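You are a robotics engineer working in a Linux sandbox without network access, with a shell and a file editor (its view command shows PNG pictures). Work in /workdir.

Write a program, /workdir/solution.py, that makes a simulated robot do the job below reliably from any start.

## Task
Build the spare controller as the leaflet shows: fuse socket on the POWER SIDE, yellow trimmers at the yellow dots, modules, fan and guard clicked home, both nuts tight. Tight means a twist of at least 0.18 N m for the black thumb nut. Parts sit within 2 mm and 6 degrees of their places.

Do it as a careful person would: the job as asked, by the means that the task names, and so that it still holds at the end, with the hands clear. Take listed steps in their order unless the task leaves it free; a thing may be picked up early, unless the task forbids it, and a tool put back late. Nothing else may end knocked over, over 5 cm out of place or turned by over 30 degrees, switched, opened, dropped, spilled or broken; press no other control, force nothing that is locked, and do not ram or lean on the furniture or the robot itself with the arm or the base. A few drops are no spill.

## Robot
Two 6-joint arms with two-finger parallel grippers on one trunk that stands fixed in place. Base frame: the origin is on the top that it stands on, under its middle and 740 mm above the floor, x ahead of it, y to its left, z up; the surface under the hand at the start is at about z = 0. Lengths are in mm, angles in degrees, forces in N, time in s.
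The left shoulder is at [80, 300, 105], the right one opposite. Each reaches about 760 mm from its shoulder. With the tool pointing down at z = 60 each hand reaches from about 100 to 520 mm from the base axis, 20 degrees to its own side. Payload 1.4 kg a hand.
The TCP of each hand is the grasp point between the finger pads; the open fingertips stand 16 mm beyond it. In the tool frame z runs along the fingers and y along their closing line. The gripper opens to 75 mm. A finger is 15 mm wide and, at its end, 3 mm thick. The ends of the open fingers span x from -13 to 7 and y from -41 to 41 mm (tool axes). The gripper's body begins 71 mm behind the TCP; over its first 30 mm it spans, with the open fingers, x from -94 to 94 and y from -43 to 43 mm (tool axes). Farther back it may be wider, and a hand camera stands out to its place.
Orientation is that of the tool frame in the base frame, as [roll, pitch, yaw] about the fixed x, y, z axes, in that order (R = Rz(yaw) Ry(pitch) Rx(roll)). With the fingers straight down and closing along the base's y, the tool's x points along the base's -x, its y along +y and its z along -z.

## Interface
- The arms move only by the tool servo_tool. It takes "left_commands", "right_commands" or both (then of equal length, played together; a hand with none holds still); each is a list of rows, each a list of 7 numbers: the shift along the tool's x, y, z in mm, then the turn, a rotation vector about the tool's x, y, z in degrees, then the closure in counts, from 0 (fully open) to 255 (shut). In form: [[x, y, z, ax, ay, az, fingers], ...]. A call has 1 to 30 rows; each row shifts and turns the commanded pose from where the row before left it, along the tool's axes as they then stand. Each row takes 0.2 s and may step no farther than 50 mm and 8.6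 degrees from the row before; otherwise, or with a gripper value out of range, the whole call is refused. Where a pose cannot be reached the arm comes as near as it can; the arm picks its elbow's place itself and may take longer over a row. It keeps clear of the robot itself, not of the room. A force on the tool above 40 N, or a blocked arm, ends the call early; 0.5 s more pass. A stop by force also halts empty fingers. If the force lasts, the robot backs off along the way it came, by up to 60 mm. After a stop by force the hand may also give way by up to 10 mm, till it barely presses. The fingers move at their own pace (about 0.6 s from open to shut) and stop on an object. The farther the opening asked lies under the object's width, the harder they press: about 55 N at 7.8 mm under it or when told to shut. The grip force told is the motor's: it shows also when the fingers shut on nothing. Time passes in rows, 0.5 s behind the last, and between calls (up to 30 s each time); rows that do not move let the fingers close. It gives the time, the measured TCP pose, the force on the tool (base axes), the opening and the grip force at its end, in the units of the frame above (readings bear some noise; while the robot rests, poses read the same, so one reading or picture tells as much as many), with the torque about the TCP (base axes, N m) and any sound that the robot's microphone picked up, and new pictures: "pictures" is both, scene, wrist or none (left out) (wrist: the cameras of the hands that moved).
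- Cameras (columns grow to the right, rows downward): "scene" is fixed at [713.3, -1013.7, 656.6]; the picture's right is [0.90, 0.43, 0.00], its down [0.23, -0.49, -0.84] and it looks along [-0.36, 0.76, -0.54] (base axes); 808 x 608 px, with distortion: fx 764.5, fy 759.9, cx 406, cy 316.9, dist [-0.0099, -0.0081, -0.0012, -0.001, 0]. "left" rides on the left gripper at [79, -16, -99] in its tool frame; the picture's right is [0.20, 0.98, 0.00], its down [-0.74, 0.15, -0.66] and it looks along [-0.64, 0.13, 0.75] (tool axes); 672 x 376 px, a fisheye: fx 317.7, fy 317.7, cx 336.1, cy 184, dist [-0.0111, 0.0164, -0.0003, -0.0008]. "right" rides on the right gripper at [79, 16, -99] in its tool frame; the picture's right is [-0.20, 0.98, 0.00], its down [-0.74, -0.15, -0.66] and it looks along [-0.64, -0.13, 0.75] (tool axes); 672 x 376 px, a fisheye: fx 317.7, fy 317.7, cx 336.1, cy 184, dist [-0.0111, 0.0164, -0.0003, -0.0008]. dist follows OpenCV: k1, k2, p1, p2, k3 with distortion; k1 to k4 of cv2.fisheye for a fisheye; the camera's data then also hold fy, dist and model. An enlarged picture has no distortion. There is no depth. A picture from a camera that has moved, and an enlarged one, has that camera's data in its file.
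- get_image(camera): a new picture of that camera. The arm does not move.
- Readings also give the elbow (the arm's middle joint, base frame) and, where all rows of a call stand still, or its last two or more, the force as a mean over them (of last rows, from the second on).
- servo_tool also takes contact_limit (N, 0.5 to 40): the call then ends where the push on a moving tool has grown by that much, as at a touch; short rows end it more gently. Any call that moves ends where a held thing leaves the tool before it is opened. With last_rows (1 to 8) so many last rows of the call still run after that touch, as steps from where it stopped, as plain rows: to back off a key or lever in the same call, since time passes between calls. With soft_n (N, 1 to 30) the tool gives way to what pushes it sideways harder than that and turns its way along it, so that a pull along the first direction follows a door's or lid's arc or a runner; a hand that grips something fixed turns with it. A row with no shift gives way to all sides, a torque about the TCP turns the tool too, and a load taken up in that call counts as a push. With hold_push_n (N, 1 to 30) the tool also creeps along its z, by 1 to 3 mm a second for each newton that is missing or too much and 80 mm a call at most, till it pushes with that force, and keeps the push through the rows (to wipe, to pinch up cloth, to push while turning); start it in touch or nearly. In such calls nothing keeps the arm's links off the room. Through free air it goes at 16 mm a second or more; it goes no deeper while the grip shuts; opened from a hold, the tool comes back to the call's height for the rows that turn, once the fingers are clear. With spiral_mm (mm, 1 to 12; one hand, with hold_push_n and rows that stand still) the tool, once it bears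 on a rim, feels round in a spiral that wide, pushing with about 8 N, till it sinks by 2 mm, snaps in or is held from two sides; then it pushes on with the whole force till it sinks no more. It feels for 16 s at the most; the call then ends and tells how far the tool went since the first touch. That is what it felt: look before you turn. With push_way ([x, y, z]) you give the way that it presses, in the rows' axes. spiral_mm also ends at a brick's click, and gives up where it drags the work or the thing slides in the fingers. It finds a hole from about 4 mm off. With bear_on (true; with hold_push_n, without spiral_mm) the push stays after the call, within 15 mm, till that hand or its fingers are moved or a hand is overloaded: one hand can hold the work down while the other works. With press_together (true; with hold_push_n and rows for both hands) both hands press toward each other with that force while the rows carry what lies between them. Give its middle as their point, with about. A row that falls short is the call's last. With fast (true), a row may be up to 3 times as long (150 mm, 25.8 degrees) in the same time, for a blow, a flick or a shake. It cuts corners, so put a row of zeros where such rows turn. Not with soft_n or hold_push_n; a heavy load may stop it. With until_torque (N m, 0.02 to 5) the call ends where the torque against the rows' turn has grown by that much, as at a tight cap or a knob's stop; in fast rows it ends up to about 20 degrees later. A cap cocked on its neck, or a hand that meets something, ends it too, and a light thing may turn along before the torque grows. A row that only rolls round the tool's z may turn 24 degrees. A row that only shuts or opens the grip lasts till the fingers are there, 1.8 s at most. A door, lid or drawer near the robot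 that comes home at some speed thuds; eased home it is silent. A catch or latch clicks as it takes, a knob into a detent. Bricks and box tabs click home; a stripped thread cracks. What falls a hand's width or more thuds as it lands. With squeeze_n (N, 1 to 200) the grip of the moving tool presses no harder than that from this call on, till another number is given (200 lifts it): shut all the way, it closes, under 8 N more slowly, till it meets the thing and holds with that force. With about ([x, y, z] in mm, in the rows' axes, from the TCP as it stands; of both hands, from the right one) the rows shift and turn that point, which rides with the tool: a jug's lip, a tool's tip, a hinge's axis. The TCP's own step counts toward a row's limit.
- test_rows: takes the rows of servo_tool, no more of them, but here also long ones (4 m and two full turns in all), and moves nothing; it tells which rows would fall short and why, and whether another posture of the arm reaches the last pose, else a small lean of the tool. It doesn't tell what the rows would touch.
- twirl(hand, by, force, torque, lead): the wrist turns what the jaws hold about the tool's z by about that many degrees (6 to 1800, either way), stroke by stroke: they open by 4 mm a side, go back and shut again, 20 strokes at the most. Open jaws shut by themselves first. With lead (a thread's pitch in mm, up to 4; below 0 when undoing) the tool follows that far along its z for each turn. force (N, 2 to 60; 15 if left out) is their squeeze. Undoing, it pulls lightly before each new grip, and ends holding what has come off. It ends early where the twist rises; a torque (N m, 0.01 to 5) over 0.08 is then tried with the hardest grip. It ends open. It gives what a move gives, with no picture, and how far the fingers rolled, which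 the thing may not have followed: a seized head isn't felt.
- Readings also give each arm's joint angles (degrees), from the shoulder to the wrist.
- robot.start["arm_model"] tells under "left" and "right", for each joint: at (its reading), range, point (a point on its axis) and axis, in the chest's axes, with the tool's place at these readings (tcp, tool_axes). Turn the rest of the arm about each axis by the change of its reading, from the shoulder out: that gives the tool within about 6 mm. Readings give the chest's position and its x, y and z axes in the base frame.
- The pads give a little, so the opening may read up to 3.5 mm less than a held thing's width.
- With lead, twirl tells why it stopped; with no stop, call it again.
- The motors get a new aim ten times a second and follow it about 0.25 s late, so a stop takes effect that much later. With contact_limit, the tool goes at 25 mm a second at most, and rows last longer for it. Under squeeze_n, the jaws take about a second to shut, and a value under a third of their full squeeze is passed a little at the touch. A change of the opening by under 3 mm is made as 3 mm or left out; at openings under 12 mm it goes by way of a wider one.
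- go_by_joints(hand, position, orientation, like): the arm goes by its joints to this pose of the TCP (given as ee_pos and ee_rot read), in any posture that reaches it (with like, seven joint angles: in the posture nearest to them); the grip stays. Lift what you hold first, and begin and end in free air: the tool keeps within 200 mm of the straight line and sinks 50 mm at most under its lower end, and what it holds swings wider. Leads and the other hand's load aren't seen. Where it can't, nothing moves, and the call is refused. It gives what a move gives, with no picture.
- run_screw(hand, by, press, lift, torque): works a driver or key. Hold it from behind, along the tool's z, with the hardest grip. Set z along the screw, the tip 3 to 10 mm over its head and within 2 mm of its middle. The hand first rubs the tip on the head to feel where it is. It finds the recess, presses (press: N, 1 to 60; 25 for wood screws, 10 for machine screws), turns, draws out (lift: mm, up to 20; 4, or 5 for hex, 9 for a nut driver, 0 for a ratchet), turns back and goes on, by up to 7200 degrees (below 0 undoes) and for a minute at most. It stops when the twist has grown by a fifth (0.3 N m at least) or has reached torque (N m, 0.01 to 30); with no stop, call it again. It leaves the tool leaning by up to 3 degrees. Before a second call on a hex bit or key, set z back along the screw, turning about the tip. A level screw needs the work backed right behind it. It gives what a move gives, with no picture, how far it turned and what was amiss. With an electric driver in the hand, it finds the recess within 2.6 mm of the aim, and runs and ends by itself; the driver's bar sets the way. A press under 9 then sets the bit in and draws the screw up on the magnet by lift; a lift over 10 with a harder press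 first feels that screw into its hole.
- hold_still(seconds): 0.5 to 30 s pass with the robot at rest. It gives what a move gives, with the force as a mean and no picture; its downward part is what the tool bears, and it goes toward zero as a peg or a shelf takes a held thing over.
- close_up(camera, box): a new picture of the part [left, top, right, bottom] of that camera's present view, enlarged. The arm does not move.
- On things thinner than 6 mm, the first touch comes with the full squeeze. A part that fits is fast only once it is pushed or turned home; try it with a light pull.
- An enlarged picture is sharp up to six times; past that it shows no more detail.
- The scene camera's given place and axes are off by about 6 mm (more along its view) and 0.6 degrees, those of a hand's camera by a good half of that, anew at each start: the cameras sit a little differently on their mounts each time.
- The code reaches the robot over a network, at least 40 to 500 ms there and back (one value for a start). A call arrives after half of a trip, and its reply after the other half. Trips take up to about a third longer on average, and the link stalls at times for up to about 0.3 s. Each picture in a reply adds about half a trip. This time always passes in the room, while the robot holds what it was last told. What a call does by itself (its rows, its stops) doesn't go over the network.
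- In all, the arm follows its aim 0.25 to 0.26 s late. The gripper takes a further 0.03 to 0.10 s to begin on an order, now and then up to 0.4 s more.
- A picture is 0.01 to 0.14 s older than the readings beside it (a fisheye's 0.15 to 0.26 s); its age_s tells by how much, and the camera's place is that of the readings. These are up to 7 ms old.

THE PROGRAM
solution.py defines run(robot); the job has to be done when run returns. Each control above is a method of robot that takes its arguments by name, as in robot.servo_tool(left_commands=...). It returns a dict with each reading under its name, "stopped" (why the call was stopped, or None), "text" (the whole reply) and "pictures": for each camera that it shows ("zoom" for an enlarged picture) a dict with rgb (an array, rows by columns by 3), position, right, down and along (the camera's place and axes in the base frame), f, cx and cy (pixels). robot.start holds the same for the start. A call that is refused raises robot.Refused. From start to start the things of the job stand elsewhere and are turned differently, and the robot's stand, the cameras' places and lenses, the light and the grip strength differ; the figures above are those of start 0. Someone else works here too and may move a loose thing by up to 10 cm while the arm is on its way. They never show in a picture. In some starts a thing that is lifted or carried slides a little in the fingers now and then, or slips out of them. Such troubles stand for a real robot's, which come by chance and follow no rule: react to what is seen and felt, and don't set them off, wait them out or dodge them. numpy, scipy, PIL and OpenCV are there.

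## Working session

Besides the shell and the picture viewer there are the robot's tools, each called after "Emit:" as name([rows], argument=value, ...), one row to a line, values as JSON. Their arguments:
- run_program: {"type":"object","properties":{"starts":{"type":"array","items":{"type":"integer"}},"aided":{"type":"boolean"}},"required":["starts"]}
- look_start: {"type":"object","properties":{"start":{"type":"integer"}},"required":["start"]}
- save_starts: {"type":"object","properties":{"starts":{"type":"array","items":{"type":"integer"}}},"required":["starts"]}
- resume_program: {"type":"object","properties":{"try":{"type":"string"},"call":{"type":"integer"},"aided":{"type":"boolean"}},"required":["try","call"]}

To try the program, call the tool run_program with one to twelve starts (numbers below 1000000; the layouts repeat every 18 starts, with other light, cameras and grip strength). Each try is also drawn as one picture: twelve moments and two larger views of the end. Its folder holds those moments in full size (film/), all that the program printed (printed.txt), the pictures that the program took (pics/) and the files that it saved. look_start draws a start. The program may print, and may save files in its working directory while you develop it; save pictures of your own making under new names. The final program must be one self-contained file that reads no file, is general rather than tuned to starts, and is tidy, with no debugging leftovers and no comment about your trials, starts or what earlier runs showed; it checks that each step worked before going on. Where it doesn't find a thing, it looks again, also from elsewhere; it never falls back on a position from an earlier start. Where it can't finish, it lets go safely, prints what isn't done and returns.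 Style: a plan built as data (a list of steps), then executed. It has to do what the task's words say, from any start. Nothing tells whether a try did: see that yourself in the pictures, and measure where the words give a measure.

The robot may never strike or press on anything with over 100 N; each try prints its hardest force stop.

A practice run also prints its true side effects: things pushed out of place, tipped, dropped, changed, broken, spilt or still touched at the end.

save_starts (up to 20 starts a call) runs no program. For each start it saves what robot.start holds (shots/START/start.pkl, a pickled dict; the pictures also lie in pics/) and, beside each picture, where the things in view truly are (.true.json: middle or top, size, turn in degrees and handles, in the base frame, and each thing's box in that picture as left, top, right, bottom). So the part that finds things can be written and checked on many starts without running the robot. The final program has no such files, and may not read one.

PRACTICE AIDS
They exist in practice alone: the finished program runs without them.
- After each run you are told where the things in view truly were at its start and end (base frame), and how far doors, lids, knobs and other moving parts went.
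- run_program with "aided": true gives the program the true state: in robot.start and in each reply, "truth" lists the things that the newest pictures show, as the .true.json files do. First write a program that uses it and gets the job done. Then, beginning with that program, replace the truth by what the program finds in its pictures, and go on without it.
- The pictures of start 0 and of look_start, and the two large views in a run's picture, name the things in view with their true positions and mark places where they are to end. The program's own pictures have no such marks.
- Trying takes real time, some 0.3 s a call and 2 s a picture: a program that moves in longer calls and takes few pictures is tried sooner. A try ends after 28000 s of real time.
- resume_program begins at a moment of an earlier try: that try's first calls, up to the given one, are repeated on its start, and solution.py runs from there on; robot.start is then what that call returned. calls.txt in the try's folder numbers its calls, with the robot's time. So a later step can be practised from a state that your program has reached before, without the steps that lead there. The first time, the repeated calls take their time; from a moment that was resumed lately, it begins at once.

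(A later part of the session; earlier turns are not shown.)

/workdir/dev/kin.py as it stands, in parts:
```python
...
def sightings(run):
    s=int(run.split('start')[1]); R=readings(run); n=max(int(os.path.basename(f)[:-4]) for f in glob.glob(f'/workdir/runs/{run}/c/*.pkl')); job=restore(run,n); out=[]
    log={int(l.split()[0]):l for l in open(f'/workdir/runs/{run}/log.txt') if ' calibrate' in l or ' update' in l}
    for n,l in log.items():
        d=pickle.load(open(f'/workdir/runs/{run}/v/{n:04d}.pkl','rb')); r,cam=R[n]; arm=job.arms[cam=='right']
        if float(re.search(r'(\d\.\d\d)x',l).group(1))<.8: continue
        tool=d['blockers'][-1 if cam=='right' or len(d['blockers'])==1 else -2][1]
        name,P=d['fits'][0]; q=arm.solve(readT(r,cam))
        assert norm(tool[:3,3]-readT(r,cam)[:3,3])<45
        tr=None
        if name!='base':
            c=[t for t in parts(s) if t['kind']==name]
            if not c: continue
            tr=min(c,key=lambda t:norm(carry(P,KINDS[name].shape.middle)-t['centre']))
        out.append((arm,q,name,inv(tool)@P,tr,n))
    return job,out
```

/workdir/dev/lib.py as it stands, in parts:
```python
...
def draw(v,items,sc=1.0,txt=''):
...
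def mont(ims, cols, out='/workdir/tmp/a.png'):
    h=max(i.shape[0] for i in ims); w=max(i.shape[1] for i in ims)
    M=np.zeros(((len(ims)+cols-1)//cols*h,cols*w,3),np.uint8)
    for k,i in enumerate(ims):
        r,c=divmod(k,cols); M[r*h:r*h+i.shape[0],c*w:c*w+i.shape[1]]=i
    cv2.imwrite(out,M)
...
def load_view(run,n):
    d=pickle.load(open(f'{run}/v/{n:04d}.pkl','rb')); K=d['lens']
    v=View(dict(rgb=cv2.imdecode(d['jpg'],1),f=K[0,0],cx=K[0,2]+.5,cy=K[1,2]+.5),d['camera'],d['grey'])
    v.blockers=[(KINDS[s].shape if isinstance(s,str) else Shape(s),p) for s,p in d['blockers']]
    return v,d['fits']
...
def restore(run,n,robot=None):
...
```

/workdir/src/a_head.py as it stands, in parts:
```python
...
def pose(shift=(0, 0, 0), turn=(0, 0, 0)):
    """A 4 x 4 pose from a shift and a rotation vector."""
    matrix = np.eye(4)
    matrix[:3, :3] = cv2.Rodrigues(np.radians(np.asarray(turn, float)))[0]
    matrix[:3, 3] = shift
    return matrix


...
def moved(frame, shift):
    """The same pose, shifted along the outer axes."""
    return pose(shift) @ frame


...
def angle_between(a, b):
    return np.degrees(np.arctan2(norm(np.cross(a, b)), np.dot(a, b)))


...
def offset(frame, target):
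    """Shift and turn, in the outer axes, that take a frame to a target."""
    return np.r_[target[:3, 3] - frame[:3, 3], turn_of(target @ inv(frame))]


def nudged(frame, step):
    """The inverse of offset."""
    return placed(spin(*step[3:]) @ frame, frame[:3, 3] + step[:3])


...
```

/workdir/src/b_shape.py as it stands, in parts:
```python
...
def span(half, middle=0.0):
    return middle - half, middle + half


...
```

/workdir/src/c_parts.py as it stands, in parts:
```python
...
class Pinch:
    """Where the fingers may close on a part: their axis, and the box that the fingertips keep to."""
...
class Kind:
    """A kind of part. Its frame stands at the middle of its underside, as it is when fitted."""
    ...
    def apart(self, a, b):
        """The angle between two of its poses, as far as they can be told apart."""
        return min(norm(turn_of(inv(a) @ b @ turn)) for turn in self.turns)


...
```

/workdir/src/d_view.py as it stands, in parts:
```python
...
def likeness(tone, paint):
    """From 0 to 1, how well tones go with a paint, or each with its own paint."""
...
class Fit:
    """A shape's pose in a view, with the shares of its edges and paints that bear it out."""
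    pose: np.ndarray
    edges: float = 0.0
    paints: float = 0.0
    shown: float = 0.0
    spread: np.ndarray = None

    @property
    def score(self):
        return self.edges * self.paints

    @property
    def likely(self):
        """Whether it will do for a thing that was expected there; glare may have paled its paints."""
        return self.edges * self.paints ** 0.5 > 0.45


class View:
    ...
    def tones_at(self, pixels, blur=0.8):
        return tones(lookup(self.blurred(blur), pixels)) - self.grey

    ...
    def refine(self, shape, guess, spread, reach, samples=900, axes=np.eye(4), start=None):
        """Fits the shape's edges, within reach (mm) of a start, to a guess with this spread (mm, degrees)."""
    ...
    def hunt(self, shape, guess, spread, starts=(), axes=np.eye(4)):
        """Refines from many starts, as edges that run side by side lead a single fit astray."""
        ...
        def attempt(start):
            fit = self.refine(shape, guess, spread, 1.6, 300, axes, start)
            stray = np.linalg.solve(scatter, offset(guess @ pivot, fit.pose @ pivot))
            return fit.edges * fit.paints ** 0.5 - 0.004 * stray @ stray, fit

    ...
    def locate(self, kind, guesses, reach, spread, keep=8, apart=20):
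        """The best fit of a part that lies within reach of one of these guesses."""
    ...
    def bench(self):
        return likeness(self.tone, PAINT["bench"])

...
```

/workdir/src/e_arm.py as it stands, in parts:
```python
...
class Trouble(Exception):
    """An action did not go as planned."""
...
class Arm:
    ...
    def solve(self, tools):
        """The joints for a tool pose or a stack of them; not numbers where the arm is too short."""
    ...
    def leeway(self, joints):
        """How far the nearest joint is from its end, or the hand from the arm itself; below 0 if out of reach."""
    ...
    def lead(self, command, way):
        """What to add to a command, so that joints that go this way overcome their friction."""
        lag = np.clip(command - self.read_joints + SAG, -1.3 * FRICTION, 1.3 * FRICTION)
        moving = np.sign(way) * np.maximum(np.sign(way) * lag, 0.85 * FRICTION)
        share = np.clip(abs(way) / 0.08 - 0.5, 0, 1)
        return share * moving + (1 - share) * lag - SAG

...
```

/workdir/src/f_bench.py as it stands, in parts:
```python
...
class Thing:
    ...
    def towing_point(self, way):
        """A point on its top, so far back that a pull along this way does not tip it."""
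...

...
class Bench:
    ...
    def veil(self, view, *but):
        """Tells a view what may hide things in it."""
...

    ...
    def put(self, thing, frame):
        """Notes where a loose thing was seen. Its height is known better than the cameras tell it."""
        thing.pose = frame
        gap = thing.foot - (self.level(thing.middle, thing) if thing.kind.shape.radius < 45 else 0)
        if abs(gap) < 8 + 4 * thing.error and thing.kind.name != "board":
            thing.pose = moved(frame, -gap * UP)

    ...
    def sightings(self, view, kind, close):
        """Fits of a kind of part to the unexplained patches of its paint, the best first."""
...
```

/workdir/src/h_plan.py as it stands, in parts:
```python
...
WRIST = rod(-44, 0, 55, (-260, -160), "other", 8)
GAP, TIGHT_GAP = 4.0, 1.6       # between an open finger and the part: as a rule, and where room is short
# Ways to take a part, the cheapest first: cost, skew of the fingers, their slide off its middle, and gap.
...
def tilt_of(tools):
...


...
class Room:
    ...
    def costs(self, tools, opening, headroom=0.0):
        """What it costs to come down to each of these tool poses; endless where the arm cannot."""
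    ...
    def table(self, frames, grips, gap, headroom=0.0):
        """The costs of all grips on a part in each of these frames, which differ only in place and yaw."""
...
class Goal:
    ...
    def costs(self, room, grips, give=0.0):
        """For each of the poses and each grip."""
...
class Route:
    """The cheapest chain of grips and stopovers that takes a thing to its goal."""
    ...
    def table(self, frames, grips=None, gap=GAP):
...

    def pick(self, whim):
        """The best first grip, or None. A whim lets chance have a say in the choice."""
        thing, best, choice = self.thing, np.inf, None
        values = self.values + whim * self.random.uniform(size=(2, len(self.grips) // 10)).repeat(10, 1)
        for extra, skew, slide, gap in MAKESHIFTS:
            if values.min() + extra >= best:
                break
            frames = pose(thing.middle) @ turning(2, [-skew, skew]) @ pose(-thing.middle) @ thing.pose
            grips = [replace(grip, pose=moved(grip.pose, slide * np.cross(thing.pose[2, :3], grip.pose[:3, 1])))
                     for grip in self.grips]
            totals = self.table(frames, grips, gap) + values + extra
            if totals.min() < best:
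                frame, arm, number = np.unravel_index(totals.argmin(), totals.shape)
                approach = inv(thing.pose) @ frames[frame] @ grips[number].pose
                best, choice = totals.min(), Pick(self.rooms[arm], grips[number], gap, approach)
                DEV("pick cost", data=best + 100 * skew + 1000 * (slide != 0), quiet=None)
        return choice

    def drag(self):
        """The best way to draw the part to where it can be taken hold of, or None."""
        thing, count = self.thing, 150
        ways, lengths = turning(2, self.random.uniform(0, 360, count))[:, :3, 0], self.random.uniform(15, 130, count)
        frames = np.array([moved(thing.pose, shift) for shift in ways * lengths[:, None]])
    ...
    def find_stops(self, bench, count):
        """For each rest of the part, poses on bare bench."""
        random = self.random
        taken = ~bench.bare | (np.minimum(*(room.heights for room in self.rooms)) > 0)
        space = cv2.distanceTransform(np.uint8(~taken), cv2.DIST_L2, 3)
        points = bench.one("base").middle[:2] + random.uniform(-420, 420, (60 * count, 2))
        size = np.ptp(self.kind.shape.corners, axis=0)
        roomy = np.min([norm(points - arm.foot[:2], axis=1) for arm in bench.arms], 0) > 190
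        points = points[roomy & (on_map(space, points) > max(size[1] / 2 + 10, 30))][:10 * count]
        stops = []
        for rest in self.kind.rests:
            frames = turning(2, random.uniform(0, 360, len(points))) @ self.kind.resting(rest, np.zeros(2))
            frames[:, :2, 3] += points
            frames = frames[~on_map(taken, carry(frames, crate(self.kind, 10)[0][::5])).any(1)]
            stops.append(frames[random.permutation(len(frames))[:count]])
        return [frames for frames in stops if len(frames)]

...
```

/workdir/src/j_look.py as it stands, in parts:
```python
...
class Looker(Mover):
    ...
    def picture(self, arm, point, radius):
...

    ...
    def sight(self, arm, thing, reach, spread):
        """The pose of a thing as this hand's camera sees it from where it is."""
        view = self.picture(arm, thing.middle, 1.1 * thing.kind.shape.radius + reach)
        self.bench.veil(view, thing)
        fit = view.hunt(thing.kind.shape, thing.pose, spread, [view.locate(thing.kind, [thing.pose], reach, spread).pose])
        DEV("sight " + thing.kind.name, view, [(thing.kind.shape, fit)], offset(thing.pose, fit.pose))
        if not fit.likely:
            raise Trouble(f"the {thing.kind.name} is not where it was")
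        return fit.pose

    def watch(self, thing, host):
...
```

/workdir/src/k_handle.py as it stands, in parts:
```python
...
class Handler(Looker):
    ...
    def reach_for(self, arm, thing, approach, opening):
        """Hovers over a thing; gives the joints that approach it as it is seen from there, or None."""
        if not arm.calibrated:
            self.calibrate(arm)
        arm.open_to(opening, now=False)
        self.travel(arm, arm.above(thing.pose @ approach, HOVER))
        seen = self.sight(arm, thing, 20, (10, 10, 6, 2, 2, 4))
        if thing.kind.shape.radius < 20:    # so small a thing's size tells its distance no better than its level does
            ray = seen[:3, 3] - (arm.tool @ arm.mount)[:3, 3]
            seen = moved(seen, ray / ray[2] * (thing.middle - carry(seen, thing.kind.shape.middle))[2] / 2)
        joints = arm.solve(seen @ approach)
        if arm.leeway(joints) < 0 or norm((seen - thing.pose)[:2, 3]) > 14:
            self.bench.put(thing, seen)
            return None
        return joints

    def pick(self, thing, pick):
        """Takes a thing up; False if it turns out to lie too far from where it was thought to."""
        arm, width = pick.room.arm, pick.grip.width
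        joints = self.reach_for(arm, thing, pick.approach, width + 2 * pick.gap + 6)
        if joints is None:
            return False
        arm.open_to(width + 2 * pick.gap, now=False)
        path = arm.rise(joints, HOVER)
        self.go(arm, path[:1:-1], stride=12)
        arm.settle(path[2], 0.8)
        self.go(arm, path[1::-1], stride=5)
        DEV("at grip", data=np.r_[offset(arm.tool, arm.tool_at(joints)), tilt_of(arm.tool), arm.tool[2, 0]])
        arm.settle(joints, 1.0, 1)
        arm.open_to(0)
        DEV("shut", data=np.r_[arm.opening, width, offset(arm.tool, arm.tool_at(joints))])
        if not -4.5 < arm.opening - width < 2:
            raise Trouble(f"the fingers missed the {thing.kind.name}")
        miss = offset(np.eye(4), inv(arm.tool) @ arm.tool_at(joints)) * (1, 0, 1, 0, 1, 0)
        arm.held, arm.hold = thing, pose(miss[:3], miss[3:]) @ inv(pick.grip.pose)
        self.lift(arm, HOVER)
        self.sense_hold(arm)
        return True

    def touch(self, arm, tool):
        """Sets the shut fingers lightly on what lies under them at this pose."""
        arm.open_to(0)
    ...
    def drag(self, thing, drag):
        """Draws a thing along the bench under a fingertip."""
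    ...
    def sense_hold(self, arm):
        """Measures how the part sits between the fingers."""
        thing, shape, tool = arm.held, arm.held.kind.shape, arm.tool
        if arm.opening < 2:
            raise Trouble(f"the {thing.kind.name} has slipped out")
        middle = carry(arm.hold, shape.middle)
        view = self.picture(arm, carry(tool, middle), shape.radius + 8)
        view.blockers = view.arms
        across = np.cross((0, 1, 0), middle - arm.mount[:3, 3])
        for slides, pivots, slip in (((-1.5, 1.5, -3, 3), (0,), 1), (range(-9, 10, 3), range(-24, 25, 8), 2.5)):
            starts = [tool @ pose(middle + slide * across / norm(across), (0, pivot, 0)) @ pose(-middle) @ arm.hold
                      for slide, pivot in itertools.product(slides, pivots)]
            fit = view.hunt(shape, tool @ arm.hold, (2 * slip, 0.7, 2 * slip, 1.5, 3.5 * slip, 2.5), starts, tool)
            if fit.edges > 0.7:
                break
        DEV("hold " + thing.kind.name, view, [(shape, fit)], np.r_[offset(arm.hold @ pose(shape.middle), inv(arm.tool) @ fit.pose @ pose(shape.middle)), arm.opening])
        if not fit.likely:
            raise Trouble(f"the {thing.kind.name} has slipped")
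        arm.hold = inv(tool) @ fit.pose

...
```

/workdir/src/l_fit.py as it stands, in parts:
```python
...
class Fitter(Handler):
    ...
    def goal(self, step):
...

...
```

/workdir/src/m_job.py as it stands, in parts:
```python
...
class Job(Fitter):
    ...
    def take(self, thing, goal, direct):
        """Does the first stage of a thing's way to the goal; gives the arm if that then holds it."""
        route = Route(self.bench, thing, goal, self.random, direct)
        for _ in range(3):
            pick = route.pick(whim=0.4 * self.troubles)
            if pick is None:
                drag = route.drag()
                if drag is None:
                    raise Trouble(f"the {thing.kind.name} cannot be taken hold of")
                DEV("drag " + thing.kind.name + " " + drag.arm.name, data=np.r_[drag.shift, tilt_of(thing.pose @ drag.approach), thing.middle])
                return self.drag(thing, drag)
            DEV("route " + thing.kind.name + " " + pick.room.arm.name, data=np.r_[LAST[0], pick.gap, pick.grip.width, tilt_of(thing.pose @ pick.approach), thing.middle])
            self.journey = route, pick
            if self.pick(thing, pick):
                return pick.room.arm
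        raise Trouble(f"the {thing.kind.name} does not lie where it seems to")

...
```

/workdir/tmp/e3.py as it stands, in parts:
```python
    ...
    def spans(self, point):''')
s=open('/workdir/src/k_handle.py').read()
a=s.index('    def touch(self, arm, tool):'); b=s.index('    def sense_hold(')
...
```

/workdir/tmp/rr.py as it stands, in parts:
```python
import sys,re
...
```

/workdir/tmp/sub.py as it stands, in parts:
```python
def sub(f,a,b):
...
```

View /workdir/tmp/a.png

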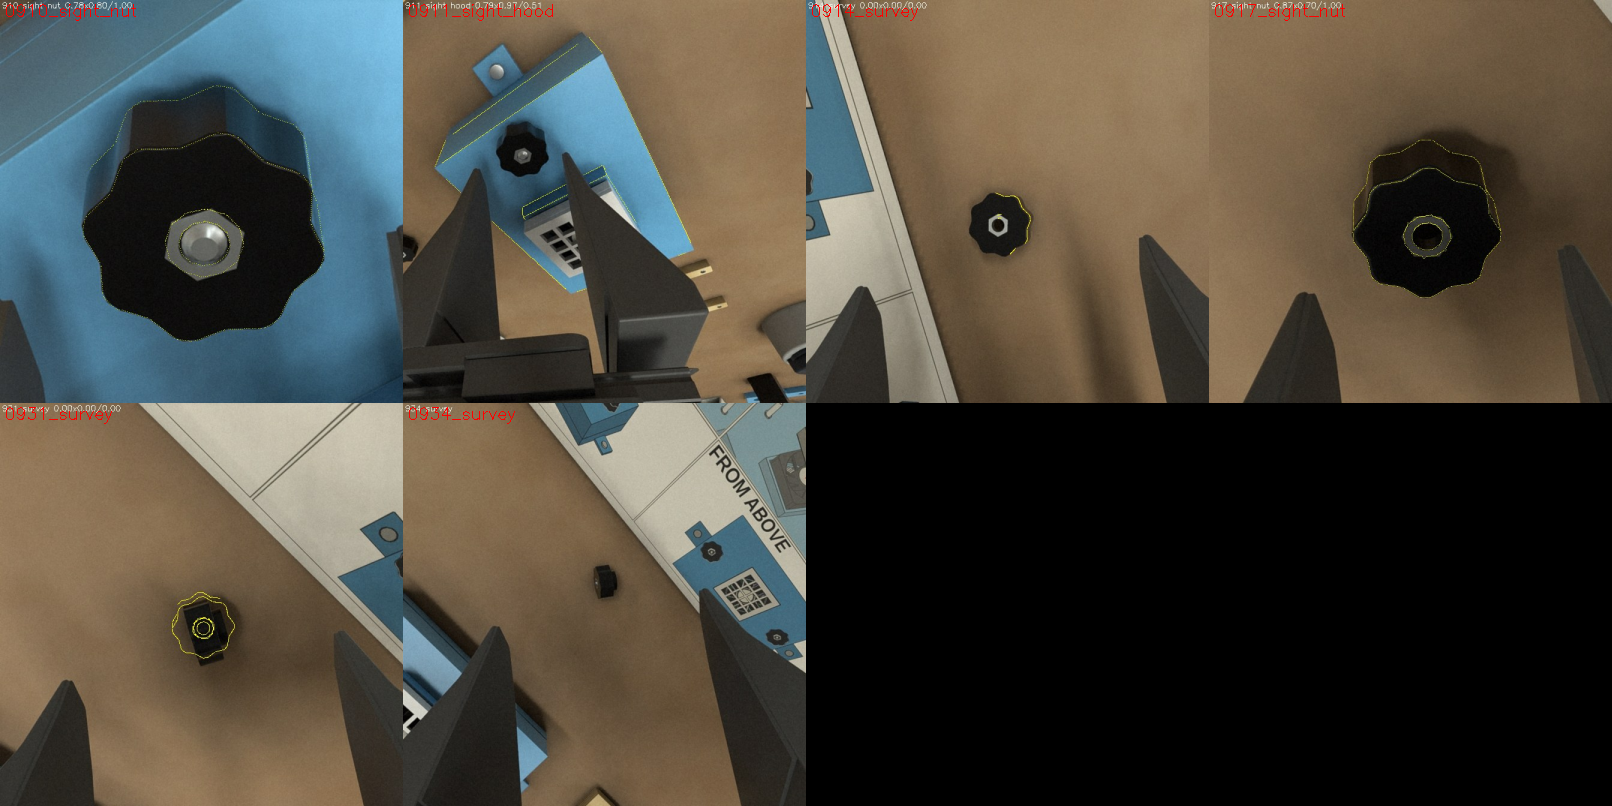

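```bash
cd /workdir; sed -n '1,40p' src/d_view.py; cat > tmp/g1.py <<'E'
import sys; sys.path.insert(0,'/workdir/dev')
from lib import *
for run,n,px in [('041_start23',1017,(345,365)),('041_start23',1017,(368,350)),('041_start23',1054,(375,275)),('041_start23',1054,(358,318)),('041_start23',1043,(330,330)),('041_start23',1054,(100,400)),('041_start27',934,(50,330))]:
    v,f=load_view('/workdir/runs/'+run,n)
    t=v.tones_at(np.array([px],float))[0]
    print(n,v.rgb[px[1],px[0]],t,np.degrees(np.arctan2(t[2],t[1])),np.hypot(t[1],t[2]),likeness(t,PAINT['red']),likeness(t,PAINT['bench']))
E
python tmp/g1.py
```

```text
# ---------------------------------------------------------------- pictures

def tones(rgb):
    """Log brightness, redness and blueness."""
    logs = np.log(np.asarray(rgb, np.float32) + 10)
    return np.stack([logs.mean(-1), logs[..., 0] - logs[..., 1], logs[..., 2] - logs[..., 1]], -1)


def grey_tone(rgb):
    """The tone of a grey as bright as the bench, which is the one large brown thing in view."""
    tone = tones(rgb[::4, ::4]).reshape(-1, 3)
    brown = (abs(tone[:, 1] - 0.23) < 0.13) & (abs(tone[:, 2] + 0.3) < 0.15)
    return np.median(tone[brown], 0) + (0, -0.21, 0.25) if brown.mean() > 0.05 else None


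def likeness(tone, paint):
    """From 0 to 1, how well tones go with a paint, or each with its own paint."""
    hue, spread, pale, deep, dark, bright = np.moveaxis(np.float32(list(PAINTS.values()))[paint], -1, 0)
    light, red, blue = np.moveaxis(tone, -1, 0)
    cosine, sine = np.cos(np.radians(hue)), np.sin(np.radians(hue))
    along, across = red * cosine + blue * sine, blue * cosine - red * sine
    nearest = np.clip(along, pale, deep)
    miss = (across / (0.035 + np.radians(spread) * abs(nearest))) ** 2 + ((along - nearest) / 0.05) ** 2
    return (1 + (miss + ((light - np.clip(light, dark, bright)) / 0.15) ** 2) / 6) ** -2


def bench_light(rgb, grey):
    """For every eighth pixel: its brightness over the grey's, and whether it has the bench's hue."""
    tone = tones(rgb[::8, ::8]) - grey
    return tone[..., 0], likeness(tone * (0.2, 1, 1), PAINT["bench"]) > 0.8


def exposed(rgb, grey):
    """A camera's grey at the exposure of this picture, as far as the bench in it tells."""
    light, bench = bench_light(rgb, grey)
    return grey + (np.median(light[bench]) if bench.mean() > 0.1 else 0, 0, 0)


def evenly_lit(rgb, grey):
1017 [255. 199. 193.] [ 0.4   0.22 -0.01] -1.895108 0.21768504 0.4480763 0.05045319
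1017 [253. 215. 210.] [ 0.46  0.13 -0.  ] -0.5438028 0.13479646 0.12217264 0.060514383
1054 [255. 188. 181.] [ 0.37  0.27 -0.01] -2.6151946 0.27488104 0.85470724 0.03471877
1054 [255. 213. 209.] [0.46 0.15 0.  ] 0.61902916 0.15315089 0.16003053 0.055806793
1043 [208. 117. 112.] [ 0.2   0.53 -0.02] -1.8524315 0.527118 0.8210219 0.0063258605
1054 [75. 67. 60.] [-0.63  0.08 -0.06] -35.847435 0.101734884 0.06061952 0.24067335
934 [60. 49. 35.] [-0.55  0.22 -0.22] -45.42126 0.30696258 0.10654877 0.9105654
```

```bash
cd /workdir; cat > tmp/st.py <<'E'
import sys,re,glob,collections,numpy as np
D=collections.defaultdict(list)
for pat in sys.argv[1:]:
  for f in glob.glob(f'/workdir/runs/{pat}*/log.txt'):
    for l in open(f):
        m=re.match(r'(\d+) (hold|sight) ([a-z ]+) ([\d.]+)x([\d.]+)/',l)
        if m: D[m[2],m[3]].append((float(m[4]),float(m[5]),f.split('/')[-2],m[1]))
for k,v in sorted(D.items()):
    e=np.array([x[0] for x in v]); p=np.array([x[1] for x in v])
    print(k,len(v),'edges',np.percentile(e,[2,5,10,25,50]).round(2),'paints',np.percentile(p,[2,5,10,25,50]).round(2))
    if k[0]=='hold': print('     ',[f'{x[2][:3]}_{x[2][9:]}:{x[3]} {x[0]}x{x[1]}' for x in sorted(v)[:5] if x[0]<.72])
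E
python tmp/st.py 041 040
```

```text
('hold', 'board') 52 edges [0.66 0.82 0.84 0.86 0.87] paints [0.61 0.65 0.67 0.73 0.75]
      ['041_23:89 0.63x0.61', '041_23:94 0.66x0.78']
('hold', 'driver') 331 edges [0.73 0.78 0.81 0.85 0.89] paints [0.52 0.57 0.64 0.69 0.74]
      ['041_23:440 0.38x0.87', '041_27:322 0.55x0.46', '041_27:328 0.61x0.34', '041_23:556 0.64x0.54', '040_26:312 0.66x0.75']
('hold', 'fan') 37 edges [0.59 0.71 0.79 0.83 0.87] paints [0.72 0.73 0.74 0.77 0.83]
      ['041_25:885 0.59x0.83', '041_25:882 0.59x0.88']
('hold', 'fuse') 106 edges [0.63 0.76 0.8  0.85 0.9 ] paints [0.49 0.52 0.57 0.68 0.84]
      ['041_23:1071 0.51x0.91', '041_23:1226 0.58x0.9', '041_23:1223 0.62x0.74', '041_23:1076 0.68x0.91']
('hold', 'guard') 37 edges [0.55 0.57 0.58 0.66 0.81] paints [0.85 0.88 0.92 0.94 0.96]
      ['041_25:944 0.54x0.99', '041_19:949 0.55x0.99', '041_20:842 0.57x0.92', '041_25:947 0.58x0.93', '041_19:952 0.58x0.99']
('hold', 'hood') 45 edges [0.79 0.8  0.81 0.87 0.89] paints [0.78 0.79 0.8  0.82 0.83]
      []
('hold', 'nut') 79 edges [0.57 0.6  0.64 0.8  0.85] paints [0.55 0.63 0.68 0.72 0.79]
      ['041_25:1301 0.38x0.74', '041_25:1330 0.55x0.79', '040_36:1110 0.58x0.79', '040_36:1120 0.59x0.79', '040_36:1102 0.6x0.78']
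('hold', 'radio') 75 edges [0.71 0.75 0.82 0.84 0.9 ] paints [0.56 0.59 0.63 0.68 0.74]
      ['041_23:777 0.65x0.87', '041_23:774 0.7x0.94']
('hold', 'terminal block') 66 edges [0.78 0.78 0.8  0.85 0.9 ] paints [0.69 0.71 0.78 0.85 0.91]
      []
('sight', 'base') 47 edges [0.   0.18 0.61 0.79 0.81] paints [0.   0.22 0.8  0.82 0.89]
('sight', 'board') 206 edges [0.73 0.8  0.82 0.87 0.89] paints [0.62 0.63 0.65 0.7  0.76]
('sight', 'driver') 153 edges [0.7  0.79 0.82 0.87 0.92] paints [0.51 0.65 0.69 0.74 0.77]
('sight', 'fan') 21 edges [0.8  0.85 0.85 0.86 0.88] paints [0.8  0.81 0.83 0.85 0.86]
('sight', 'fuse') 61 edges [0.38 0.41 0.49 0.64 0.85] paints [0.29 0.31 0.77 0.85 0.9 ]
('sight', 'guard') 25 edges [0.84 0.85 0.86 0.87 0.91] paints [0.7  0.7  0.71 0.96 0.98]
('sight', 'hood') 149 edges [0.61 0.69 0.72 0.76 0.8 ] paints [0.84 0.85 0.88 0.92 0.95]
('sight', 'nut') 211 edges [0.7  0.74 0.76 0.78 0.8 ] paints [0.69 0.7  0.7  0.73 0.79]
('sight', 'radio') 49 edges [0.25 0.62 0.68 0.73 0.83] paints [0.33 0.48 0.5  0.69 0.8 ]
('sight', 'terminal block') 35 edges [0.77 0.8  0.82 0.86 0.86] paints [0.56 0.62 0.74 0.9  0.92]
```

```bash
cd /workdir; cat tmp/c1.py; sed -n '80,140p' dev/lib.py; ls runs/041_start23/c | tail -4; cat tmp/sub.py
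```

```text
import sys; sys.path.insert(0,'/workdir/dev')
from lib import *
import lib
def show(job,t,goal,direct):
    b=job.bench; t0=time.time(); r=Route(b,t,goal,job.random,direct); t1=time.time(); p=r.pick(0); t2=time.time()
    print(t.kind.name,t.middle,f'{t1-t0:.1f}s {t2-t1:.1f}s',end=' ')
    if p: T=t.pose@p.approach; print('pick',round(lib.LAST[0],1),p.room.arm.name,p.gap,p.grip.width,tilt_of(T),p.room.arm.solve(T))
    else:
        d=r.drag(); print('drag %.1fs'%(time.time()-t2),d and (d.arm.name,d.shift,tilt_of(t.pose@d.approach),d.arm.solve(t.pose@d.approach),t.towing_point(d.shift/norm(d.shift))-t.middle))
def anygoal(job,t):
    later=next(e for e in PLAN if e.part==t.kind.name); seat=job.bench.one('base').pose@pose((*later.seat[:2],30))
    return Goal([seat@u for u in t.kind.turns],later.headroom,later.tilt)
for run,n in (('034_start18',31),('034_start8',387)):
    job=restore(run,n); b=job.bench; base=b.one('base')
    for t in b.loose():
        if base.spans(t.middle): show(job,t,anygoal(job,t),False)
        elif min(norm(t.middle-a.foot) for a in job.arms)>620: show(job,t,anygoal(job,t),True)
    import gzip
    os.makedirs('c',exist_ok=True)
    with gzip.open(f'c/{COUNT[0]}.pkl','wb',1) as f: P(f).dump(job)
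    b.seen,b.bare=seen,bare; job.journey=j
    DEV('CHECKPOINT '+tag,data=f"t={max(a.reply['time_s'] for a in job.arms):.0f}")
def restore(run,n,robot=None):
    import gzip
    link=Link(Counted(robot)) if robot else None
    class U(pickle.Unpickler):
        def persistent_load(s,p): return link if p=='LINK' else KINDS[p]
    f=f'/workdir/runs/{run}/c/{n}.pkl'
    job=U(gzip.open(f,'rb') if open(f,'rb').read(2)==b'\x1f\x8b' else open(f,'rb')).load(); b=job.bench; COUNT[0]=n
    b.seen,b.bare=[np.unpackbits(x).reshape(MAP_SIZE[::-1])>0 for x in(b.seen,b.bare)]; job.robot=link
    for a in job.arms: a.robot=link
    if link: link.clicked=getattr(job,'was_clicked',False)
    for k,v in dict(troubles=0,journey=None,offered=None).items():
        if not hasattr(job,k): setattr(job,k,v)
    if not hasattr(job,'scene'): job.scene=pickle.load(open('/workdir/shots/11/start.pkl','rb'))['pictures']['scene']
    return job
def steps_left(job):
    done={n:sum(t.seated for t in job.bench.all(n)) for n in KINDS}; out=[]
    for st in PLAN:
        if done[st.part]: done[st.part]-=1
        else: out.append(st)
    return out
def go_on(job,upto=None):
    for st in steps_left(job)[:upto]:
        if not job.persist(st.title,job.fit,st): print('FAILED',st.title); return False
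    return True
882.pkl
897.pkl
973.pkl
986.pkl
def sub(f,a,b):
    f='/workdir/src/'+f+('' if f.endswith('.py') else '.py'); s=open(f).read()
    if s.count(a)!=1: print('NOT APPLIED',f,s.count(a),a[:200]); return
    open(f,'w').write(s.replace(a,b))
```

```bash
cd /workdir; cat > tmp/c2.py <<'E'
import sys; sys.path.insert(0,'/workdir/dev')
from lib import *
import lib
def show(job,t,goal,direct):
    b=job.bench; t0=time.time(); r=Route(b,t,goal,job.random,direct); t1=time.time(); p=r.pick(0); t2=time.time()
    print(t.kind.name,t.middle,f'{t1-t0:.1f}s {t2-t1:.1f}s',end=' ')
    if p: T=t.pose@p.approach; print('pick',round(lib.LAST[0],1),p.room.arm.name,p.gap,p.grip.width,tilt_of(T),p.room.arm.solve(T))
    else:
        d=r.drag(); print('drag %.1fs'%(time.time()-t2),d and (d.arm.name,d.shift,tilt_of(t.pose@d.approach),d.arm.solve(t.pose@d.approach),t.towing_point(d.shift/norm(d.shift))-t.middle))
    return r
if __name__=='__main__':
    job=restore('041_start23',1090); b=job.bench
    t=b.one('fuse'); st=PLAN[8]; goal=job.goal(st)
    v,f=load_view('/workdir/runs/041_start23',1238); print(f[0][1])
    t.pose=f[0][1]; t.error=1.5
    r=show(job,t,goal,True)
    print([len(s) for s in r.stops], np.isfinite(r.values).reshape(2,-1,120).sum(2))
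    tb=r.table(t.pose[None]); print(np.isfinite(tb[0]).reshape(2,-1,120).sum(2))
    print(np.array([g.clean for g in r.grips]).reshape(-1,120).sum(1))
E
python tmp/c2.py
```

```text
[[  1.    -0.1    0.   474.04]
 [  0.1    1.     0.   372.14]
 [ -0.    -0.     1.     0.08]
 [  0.     0.     0.     1.  ]]
fuse [474.04 372.15  10.43] 2.8s 1.6s drag 5.5s None
[120, 120] [[62 61 34 34 28 28]
 [62 61 34 34 28 28]]
[[0 0 0 0 0 0]
 [0 0 0 0 0 0]]
[120 120 120 120 120 120]
```

```bash
cd /workdir; sed -i "s/print(f\[0\]\[1\])/f=[x for x in f if x[0]=='fuse']; print(f[0][1])/" tmp/c2.py; python tmp/c2.py
```

```text
[[ -0.67   0.74   0.   141.3 ]
 [  0.74   0.67   0.    34.1 ]
 [ -0.     0.    -1.    20.72]
 [  0.     0.     0.     1.  ]]
fuse [141.34  34.13  10.37] 2.6s 2.5s drag 2.0s None
[120, 120] [[62 61 34 34 28 28]
 [62 61 34 34 28 28]]
[[11 12 26  0  0  0]
 [ 7  0  7 20  0  0]]
[120 120 120 120 120 120]
```

```bash
cd /workdir; cp -r src tmp/src_041; cat > tmp/e1.py <<'E'
from sub import sub
sub('d_view','''    nearest = np.clip(along, pale, deep)
''','''    glare = np.clip(1.6 * light - 0.15, 0, 0.55) * (pale > 0.24)       # which pales the vivid paints
    nearest = np.clip(along, pale * (1 - glare), deep)
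''')
sub('e_arm','''        commands = [joints + self.lead(self.command, joints - last) for last, joints in zip(path, path[1:])]
        rows = []
        for command in commands:
''','''        commands = [joints + self.lead(self.command, joints - last) for last, joints in zip(path, path[1:])]
        rows = []
        for command in np.clip(commands, -ENDS, ENDS):
''')
sub('e_arm','''SAG = ''','''ENDS = np.array([180, 180, 180, 87, 87, 118])
SAG = ''')
sub('c_parts','''        Pinch(0, span(9), span(4.5), (12.8, 23)), Pinch(1, span(5.5), span(6.2), (12.8, 22)),''',
'''        Pinch(0, span(9), span(4.5), (14.6, 25)), Pinch(1, span(5.5), span(6.2), (14.2, 24.5)),''')
sub('c_parts','''    Kind("hood", HOOD, "blue", 2, floor=HOOD_TOP, pinches=(
        Pinch(0, span(28.3), span(9), (36.5, 44)), Pinch(1, span(9), span(28.3), (36.5, 44)))),
    Kind("fan", FAN, "black", 4, pinches=(Pinch(0, span(25), span(9), (11.5, 19)),)),
    Kind("guard", GUARD, "white", 4, pinches=(Pinch(0, span(28), span(9), (2, 9.5)),)),
    Kind("nut", NUT, "black", 8, count=2, pinches=(Pinch(0, span(12.4), span(6), (4, 14)),)),
''','''    Kind("hood", HOOD, "blue", 2, floor=HOOD_TOP, pinches=crosswise(28.3, 9, (36.5, 44))),
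    Kind("fan", FAN, "black", 4, lying=ON_FLANK, pinches=crosswise(25, 9, (11.5, 19))),
    Kind("guard", GUARD, "white", 4, pinches=crosswise(28, 9, (2, 9.5))),
    Kind("nut", NUT, "black", 8, count=2, fallen=ON_FLANK, pinches=crosswise(12.4, 6, (4, 14))),
''')
sub('c_parts','''ON_FLANK, ON_END''','''def crosswise(half, stray, z):
    """The two pinches on a square part."""
    return Pinch(0, span(half), span(stray), z), Pinch(1, span(stray), span(half), z)


ON_FLANK, ON_END''')
E
cd tmp; python e1.py; cd ..; cat > tmp/g2.py <<'E'
import sys; sys.path.insert(0,'/workdir/dev')
from lib import *
ims=[]
for run,n,name in [('041_start24',637,'hood'),('041_start24',647,'hood'),('041_start40',692,'hood'),('041_start23',67,'board')]:
    v,f=load_view('/workdir/runs/'+run,n); k=KINDS[name]
    line=[l for l in open(f'/workdir/runs/{run}/log.txt') if l.startswith(f'{n} sight')][0]
    d=np.array(line[line.index('[')+1:line.index(']')].split(),float); T=nudged(f[0][1],-d)
    for sp,reach in (((10,10,6,2,2,4),20),((14,14,8,3.5,3.5,5),20),((14,14,8,3.5,3.5,5),35)):
        t0=time.time(); fit=v.hunt(k.shape,T,sp,[v.locate(k,[T],reach,sp).pose]); print(n,sp,reach,round(fit.edges,2),round(fit.paints,2),offset(T,fit.pose),round(time.time()-t0,1))
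    ims.append(draw(v,[(k.shape,T,(0,0,255)),(k.shape,fit.pose,(0,255,255))],0.7))
mont(ims,4)
E
python tmp/g2.py
```

```text
637 (10, 10, 6, 2, 2, 4) 20 0.92 0.9 [ 0.76  1.85  4.4   0.6  -0.4  -0.18] 0.3
637 (14, 14, 8, 3.5, 3.5, 5) 20 0.92 0.9 [ 0.76  1.86  4.4   0.61 -0.4  -0.18] 0.2
637 (14, 14, 8, 3.5, 3.5, 5) 35 0.44 0.86 [ 5.29  2.45  7.73 -1.82 -0.21  3.08] 1.3
647 (10, 10, 6, 2, 2, 4) 20 0.5 0.89 [ 7.11 11.59  0.77  1.33 -0.4   0.29] 1.3
647 (14, 14, 8, 3.5, 3.5, 5) 20 0.91 0.89 [ 1.56  1.19  4.02  0.68 -0.27 -0.17] 0.7
647 (14, 14, 8, 3.5, 3.5, 5) 35 0.39 0.78 [  6.27 -16.87  12.39  -1.81  -2.88   2.12] 1.3
692 (10, 10, 6, 2, 2, 4) 20 0.46 0.89 [ 8.83  6.74  0.72  0.9  -0.6   0.26] 1.3
692 (14, 14, 8, 3.5, 3.5, 5) 20 0.86 0.89 [ 0.8  -0.78  3.77  0.36 -0.34 -0.22] 0.6
692 (14, 14, 8, 3.5, 3.5, 5) 35 0.86 0.89 [ 0.8  -0.78  3.77  0.36 -0.34 -0.22] 0.6
67 (10, 10, 6, 2, 2, 4) 20 0.44 0.61 [ 1.13 11.82  0.98 -1.52 -0.9  -1.25] 1.5
67 (14, 14, 8, 3.5, 3.5, 5) 20 0.4 0.59 [ 0.91 14.48  0.42 -1.49 -1.41 -1.73] 1.5
67 (14, 14, 8, 3.5, 3.5, 5) 35 0.4 0.59 [ 0.91 14.48  0.42 -1.49 -1.41 -1.73] 1.6
```

View /workdir/tmp/a.png

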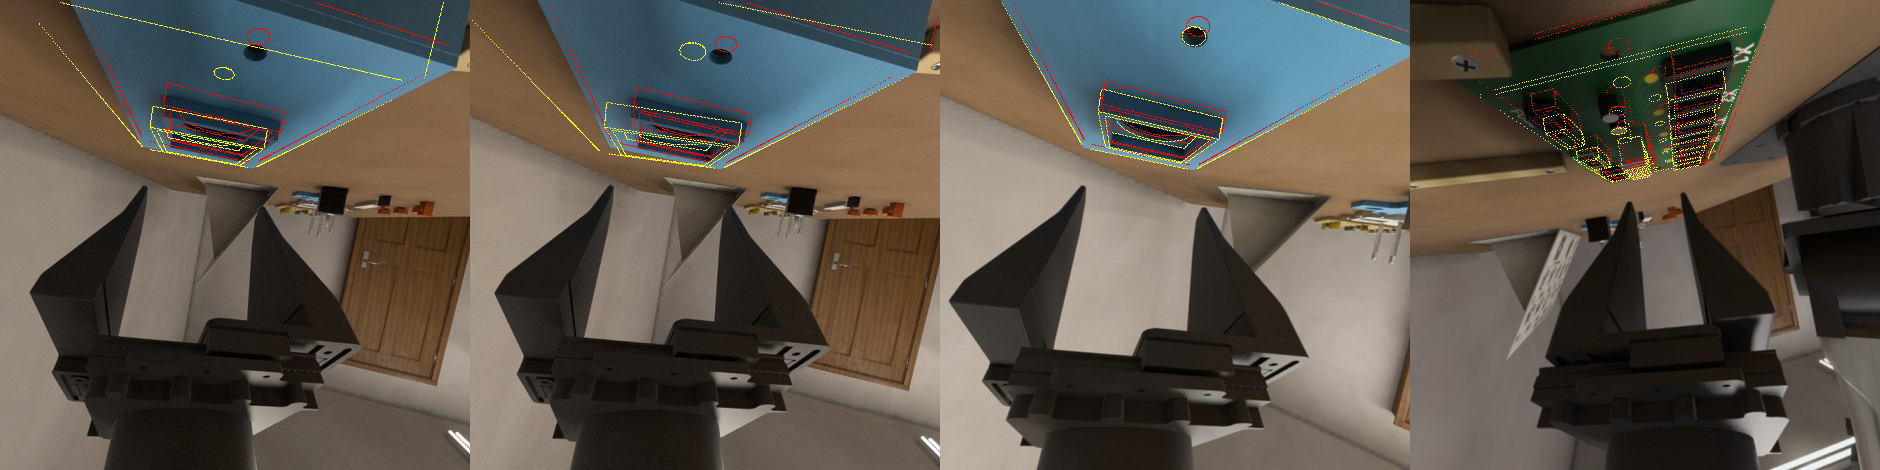

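```bash
cd /workdir; cat > tmp/g2.py <<'E'
import sys; sys.path.insert(0,'/workdir/dev')
from lib import *
for run,n,name in [('041_start24',637,'hood'),('041_start24',647,'hood'),('041_start40',692,'hood'),('041_start23',67,'board')]:
    v,f=load_view('/workdir/runs/'+run,n); k=KINDS[name]
    line=[l for l in open(f'/workdir/runs/{run}/log.txt') if l.startswith(f'{n} sight')][0]
    d=np.array(line[line.index('[')+1:line.index(']')].split(),float); T=nudged(f[0][1],-d)
    sp=(10,10,6,2,2,4); reach=20
    for zs in ((0,),(-4,0,4)):
        t0=time.time(); fit=v.hunt(k.shape,T,sp,[v.locate(k,[T],reach,sp).pose]+[v.refine(k.shape,T,sp,5,300,start=moved(T,z*UP)).pose for z in zs]); print(n,zs,round(fit.edges,2),round(fit.paints,2),offset(T,fit.pose),round(time.time()-t0,1))
E
python tmp/g2.py
```

```text
637 (0,) 0.92 0.9 [ 0.76  1.85  4.4   0.6  -0.4  -0.18] 0.3
637 (-4, 0, 4) 0.92 0.9 [ 0.76  1.85  4.4   0.6  -0.4  -0.18] 0.5
647 (0,) 0.91 0.89 [ 1.56  1.19  4.02  0.67 -0.26 -0.17] 0.7
647 (-4, 0, 4) 0.91 0.89 [ 1.56  1.19  4.02  0.67 -0.26 -0.17] 0.9
692 (0,) 0.87 0.89 [ 0.8  -0.78  3.77  0.36 -0.34 -0.22] 0.7
692 (-4, 0, 4) 0.87 0.89 [ 0.8  -0.78  3.77  0.36 -0.34 -0.22] 0.9
67 (0,) 0.76 0.69 [ 3.47  0.66  2.12 -0.02 -0.59 -0.3 ] 1.6
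67 (-4, 0, 4) 0.76 0.69 [ 3.47  0.66  2.12 -0.02 -0.59 -0.3 ] 1.9
```

```bash
cd /workdir; cat > tmp/e2.py <<'E'
from sub import sub
sub('c_parts','Kind("fan", FAN, "black", 4, lying=ON_FLANK,','Kind("fan", FAN, "black", 4, fallen=ON_FLANK,')
sub('d_view','''    @property
    def likely(self):
        """Whether it will do for a thing that was expected there; glare may have paled its paints."""
        return self.edges * self.paints ** 0.5 > 0.45
''','''    @property
    def merit(self):
        """Its score for a thing that was expected there, whose paints count for less."""
        return self.edges * self.paints ** 0.5

    @property
    def likely(self):
        return self.merit > 0.45
''')
sub('d_view','return fit.edges * fit.paints ** 0.5 - 0.004','return fit.merit - 0.004')
sub('j_look','''        view = self.picture(arm, thing.middle, 1.1 * thing.kind.shape.radius + reach)
        self.bench.veil(view, thing)
        fit = view.hunt(thing.kind.shape, thing.pose, spread, [view.locate(thing.kind, [thing.pose], reach, spread).pose])
        DEV("sight " + thing.kind.name, view, [(thing.kind.shape, fit)], offset(thing.pose, fit.pose))
        if not fit.likely:
            raise Trouble(f"the {thing.kind.name} is not where it was")
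        return fit.pose
''','''        kind, shape = thing.kind, thing.kind.shape
        view = self.picture(arm, thing.middle, 1.1 * shape.radius + reach)
        self.bench.veil(view, thing)
        starts = view.locate(kind, [thing.pose], reach, spread), view.refine(shape, thing.pose, spread, reach / 4, 300)
        fit = view.hunt(shape, thing.pose, spread, [start.pose for start in starts])
        if kind.fallen and fit.edges < 0.74:        # it may lie in another way than was thought
            for other in self.bench.sightings(view, kind, close=True)[:1]:
                other = view.hunt(shape, other.pose, spread)
                DEV("other " + kind.name, view, [(shape, other), (shape, fit)], offset(thing.pose, other.pose))
                fit = other if other.merit > fit.merit + 0.08 else fit
        DEV("sight " + kind.name, view, [(shape, fit)], offset(thing.pose, fit.pose))
        if not fit.likely:
            raise Trouble(f"the {kind.name} is not where it was")
        return nearest(kind, fit.pose, thing.pose)
''')
sub('k_handle','''        if arm.leeway(joints) < 0 or norm((seen - thing.pose)[:2, 3]) > 14:
''','''        if arm.leeway(joints) < 0 or norm((seen - thing.pose)[:2, 3]) > 14 or thing.kind.apart(seen, thing.pose) > 15:
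''')
sub('k_handle','''        for slides, pivots, slip in (((-1.5, 1.5, -3, 3), (0,), 1), (range(-9, 10, 3), range(-24, 25, 8), 2.5)):
            starts = [tool @ pose(middle + slide * across / norm(across), (0, pivot, 0)) @ pose(-middle) @ arm.hold
                      for slide, pivot in itertools.product(slides, pivots)]
            fit = view.hunt(shape, tool @ arm.hold, (2 * slip, 0.7, 2 * slip, 1.5, 3.5 * slip, 2.5), starts, tool)
            if fit.edges > 0.7:
                break
''','''
        def slipped(slide, pivot):
            return tool @ pose(middle + slide * across / norm(across), (0, pivot, 0)) @ pose(-middle) @ arm.hold

        def hunt(slip, slides, pivots, turn=0):
            starts = [slipped(slide, turn + pivot) for slide, pivot in itertools.product(slides, pivots)]
            return view.hunt(shape, slipped(0, turn), (2 * slip, 0.7, 2 * slip, 1.5, 3.5 * slip, 2.5), starts, tool)

        fit = hunt(1, (-1.5, 1.5, -3, 3), (0,))
        if fit.edges < 0.7:
            fit = hunt(2.5, range(-9, 10, 3), range(-24, 25, 8))
        if fit.edges < 0.7 and thing.kind.lying:
            other = max((hunt(2.5, (-6, 0, 6), (-12, 12), turn) for turn in range(45, 360, 45)),
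                        key=lambda each: each.merit)
            fit = other if other.merit > max(fit.merit + 0.08, 0.6) else fit
''')
sub('l_fit','''        self.sense_hold(arm)
        if step.watched:
''','''        self.sense_hold(arm)
        if tilt_of(seat @ inv(arm.hold)) > step.tilt + 12:
            raise Trouble(f"the {step.part} has turned in the fingers")
        if step.watched:
''')
sub('f_bench','''        if abs(gap) < 8 + 4 * thing.error and thing.kind.name != "board":
''','''        propped = thing.kind.name == "board" and gap > 3
        if abs(gap) < 8 + 4 * thing.error and not propped:
''')
sub('h_plan','''        for _ in range(3):
            self.worth''','''        for _ in range(4):
            self.worth''')
sub('h_plan','''    def pick(self, whim):
        """The best first grip, or None. A whim lets chance have a say in the choice."""
        thing, best, choice = self.thing, np.inf, None
        values = self.values + whim * self.random.uniform(size=(2, len(self.grips) // 10)).repeat(10, 1)
''','''    def pick(self, whim, anyhow=False):
        """The best first grip, or None. A whim lets chance have a say; anyhow, one that leads nowhere will do."""
        thing, best, choice = self.thing, np.inf, None
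        values = np.where([grip.clean for grip in self.grips], np.zeros((2, 1)), np.inf) if anyhow else self.values
        values = values + whim * self.random.uniform(size=(2, len(self.grips) // 10)).repeat(10, 1)
''')
sub('h_plan','''                DEV("pick cost", data=best + 100 * skew + 1000 * (slide != 0), quiet=None)
        return choice
''','''                DEV("pick cost", data=best + 100 * skew + 1000 * (slide != 0), quiet=None)
        while choice and choice.gap < WIDE_GAP and (opening := choice.grip.width + 2 * choice.gap + 4) < FULL_OPENING:
            if choice.room.costs((thing.pose @ choice.approach)[None], opening + 3)[0] == np.inf:
                break
            choice.gap += 2
        return choice
''')
sub('h_plan','''GAP, TIGHT_GAP = 4.0, 1.6       # between an open finger and the part: as a rule, and where room is short''',
'''GAP, TIGHT_GAP, WIDE_GAP = 4.0, 1.6, 7.0    # between an open finger and the part: as a rule, at least, and at best''')
sub('h_plan','''        for rest in self.kind.rests:
            frames = turning''','''        now = [rest for rest in self.kind.fallen if angle_between(rest[2, :3], self.thing.pose[2, :3]) < 10]
        for rest in self.kind.rests + now:
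            frames = turning''')
sub('m_job','''        route = Route(self.bench, thing, goal, self.random, direct)
        for _ in range(3):
            pick = route.pick(whim=0.4 * self.troubles)
            if pick is None:
                drag = route.drag()
                if drag is None:
                    raise Trouble(f"the {thing.kind.name} cannot be taken hold of")
                DEV("drag " + thing.kind.name + " " + drag.arm.name, data=np.r_[drag.shift, tilt_of(thing.pose @ drag.approach), thing.middle])
                return self.drag(thing, drag)
''','''        for _ in range(3):
            route = Route(self.bench, thing, goal, self.random, direct)
            pick = route.pick(whim=0.4 * self.troubles)
            if pick is None and (drag := route.drag()):
                DEV("drag " + thing.kind.name + " " + drag.arm.name, data=np.r_[drag.shift, tilt_of(thing.pose @ drag.approach), thing.middle])
                return self.drag(thing, drag)
            pick = pick or route.pick(whim=1, anyhow=True)
            if pick is None:
                raise Trouble(f"the {thing.kind.name} cannot be taken hold of")
''')
E
cd tmp; python e2.py; cd ..; python tmp/c2.py; python tmp/rr.py 041_start23 694 703;  grep -v -E ' lag |spot |  >' runs/041_start23/log.txt | awk '$1>680 && $1<703' | cut -c1-150
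```

```text
[[ -0.67   0.74   0.   141.3 ]
 [  0.74   0.67   0.    34.1 ]
 [ -0.     0.    -1.    20.72]
 [  0.     0.     0.     1.  ]]
fuse [141.34  34.13  10.37] 3.9s 2.5s drag 2.0s None
[120, 120, 120] [[62 61 34 34 28 28]
 [62 61 34 34 28 28]]
[[11 12 26  0  0  0]
 [ 7  0  7 20  0  0]]
[120 120 120 120 120 120]
694 servo 4} [203.7,-14.2,49.2] [64.4,19.1,0.0,98.4,65.0,73.2,-96.1] [0.0,-1.3,1.6] 20.9 
695 servo 1} [203.7,-13.2,46.3] [64.3,19.1,0.0,99.0,64.5,73.2,-96.2] [-0.1,0.2,1.6] 20.9 
696 servo 2} [203.8,-13.2,45.6] [64.3,19.4,0.0,98.8,64.6,73.2,-96.2] [-1.6,1.7,-1.0] 20.9 
697 servo 3} [205.0,-14.6,49.0] [64.3,19.2,0.0,98.2,65.1,73.3,-96.4] [0.3,-1.0,-0.4] 20.9 
698 servo 6} [204.3,-14.1,33.0] [64.4,19.7,0.0,101.3,61.1,73.3,-96.4] [-1.0,-0.1,0.4] 20.9 
699 servo 1} [204.1,-12.4,30.9] [64.3,20.2,0.0,101.1,61.6,73.3,-96.4] [-1.9,2.4,-0.4] 20.9 
700 servo 1} [205.1,-16.4,36.6] [64.4,19.8,0.0,100.3,61.9,73.2,-96.3] [-0.3,0.7,0.5] 11.8 stopped in row 1 (left hand): the force on the tool passed its limit at 49 N (the readings
701 go_by  [205.1,-16.6,36.8] [64.4,19.8,0.0,100.3,61.9,73.2,-96.3] [-0.1,-0.3,0.0] 11.8 
702 servo 6} [205.1,-16.5,76.3] [64.4,18.1,0.0,93.4,70.5,73.2,-96.4] [-0.1,0.0,-1.4] 0.0 stopped in row 6 (left hand): the held thing left the tool; the commanded pose is now the 
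703 servo 1} [205.5,-16.5,76.0] [64.3,18.1,0.0,93.4,70.4,73.2,-96.4] [0.7,0.5,-0.2] 0.0 
686 survey  [195.6  -9.9  10.1]
686 route radio left  [  1.2   4.   12.4  17.  194.7 -10.1  12.7]
693 sight radio 0.68x0.81/1.00 [ 3.51 -2.24 -2.2  -0.14  0.15 -2.97]
698 at grip  [ 0.29  0.25 -1.79  0.42  0.22  0.12 17.06 -0.29]
700 shut  [11.8  12.4  -0.53  2.57 -5.37  0.51  0.25  0.09]
702 TROUBLE radio  the left arm was stopped: stopped in row 6 (left hand): the held thing left the tool; the commanded pose is now the measured one @ 
```

```bash
cd /workdir; cat >> tmp/c2.py <<'E'
    for s in r.stops:
        tb=r.table(s); ok=np.isfinite(tb).any((0,1)).reshape(-1,120)
        print('rest',s[0][2,:3]); 
        for row in ok: print(''.join('#' if x else '.' for x in row))
E
python tmp/c2.py | tail -21
```

```text
rest [0. 0. 1.]
.........................................................................###############################................
.............................................................................###############################............
...........................................##############################...............................................
................................................##############################..........................................
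........................................................................................................................
........................................................................................................................
rest [0. 1. 0.]
............................................############################................................................
.................................................############################...........................................
........................................................................................................................
........................................................................................................................
..........................................................................############################..................
...............................................................................############################.............
rest [ 0.  0. -1.]
..............############################..............................................................................
...................############################.........................................................................
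############............................................................................................################
#################............................................................................................###########
........................................................................................................................
........................................................................................................................
```

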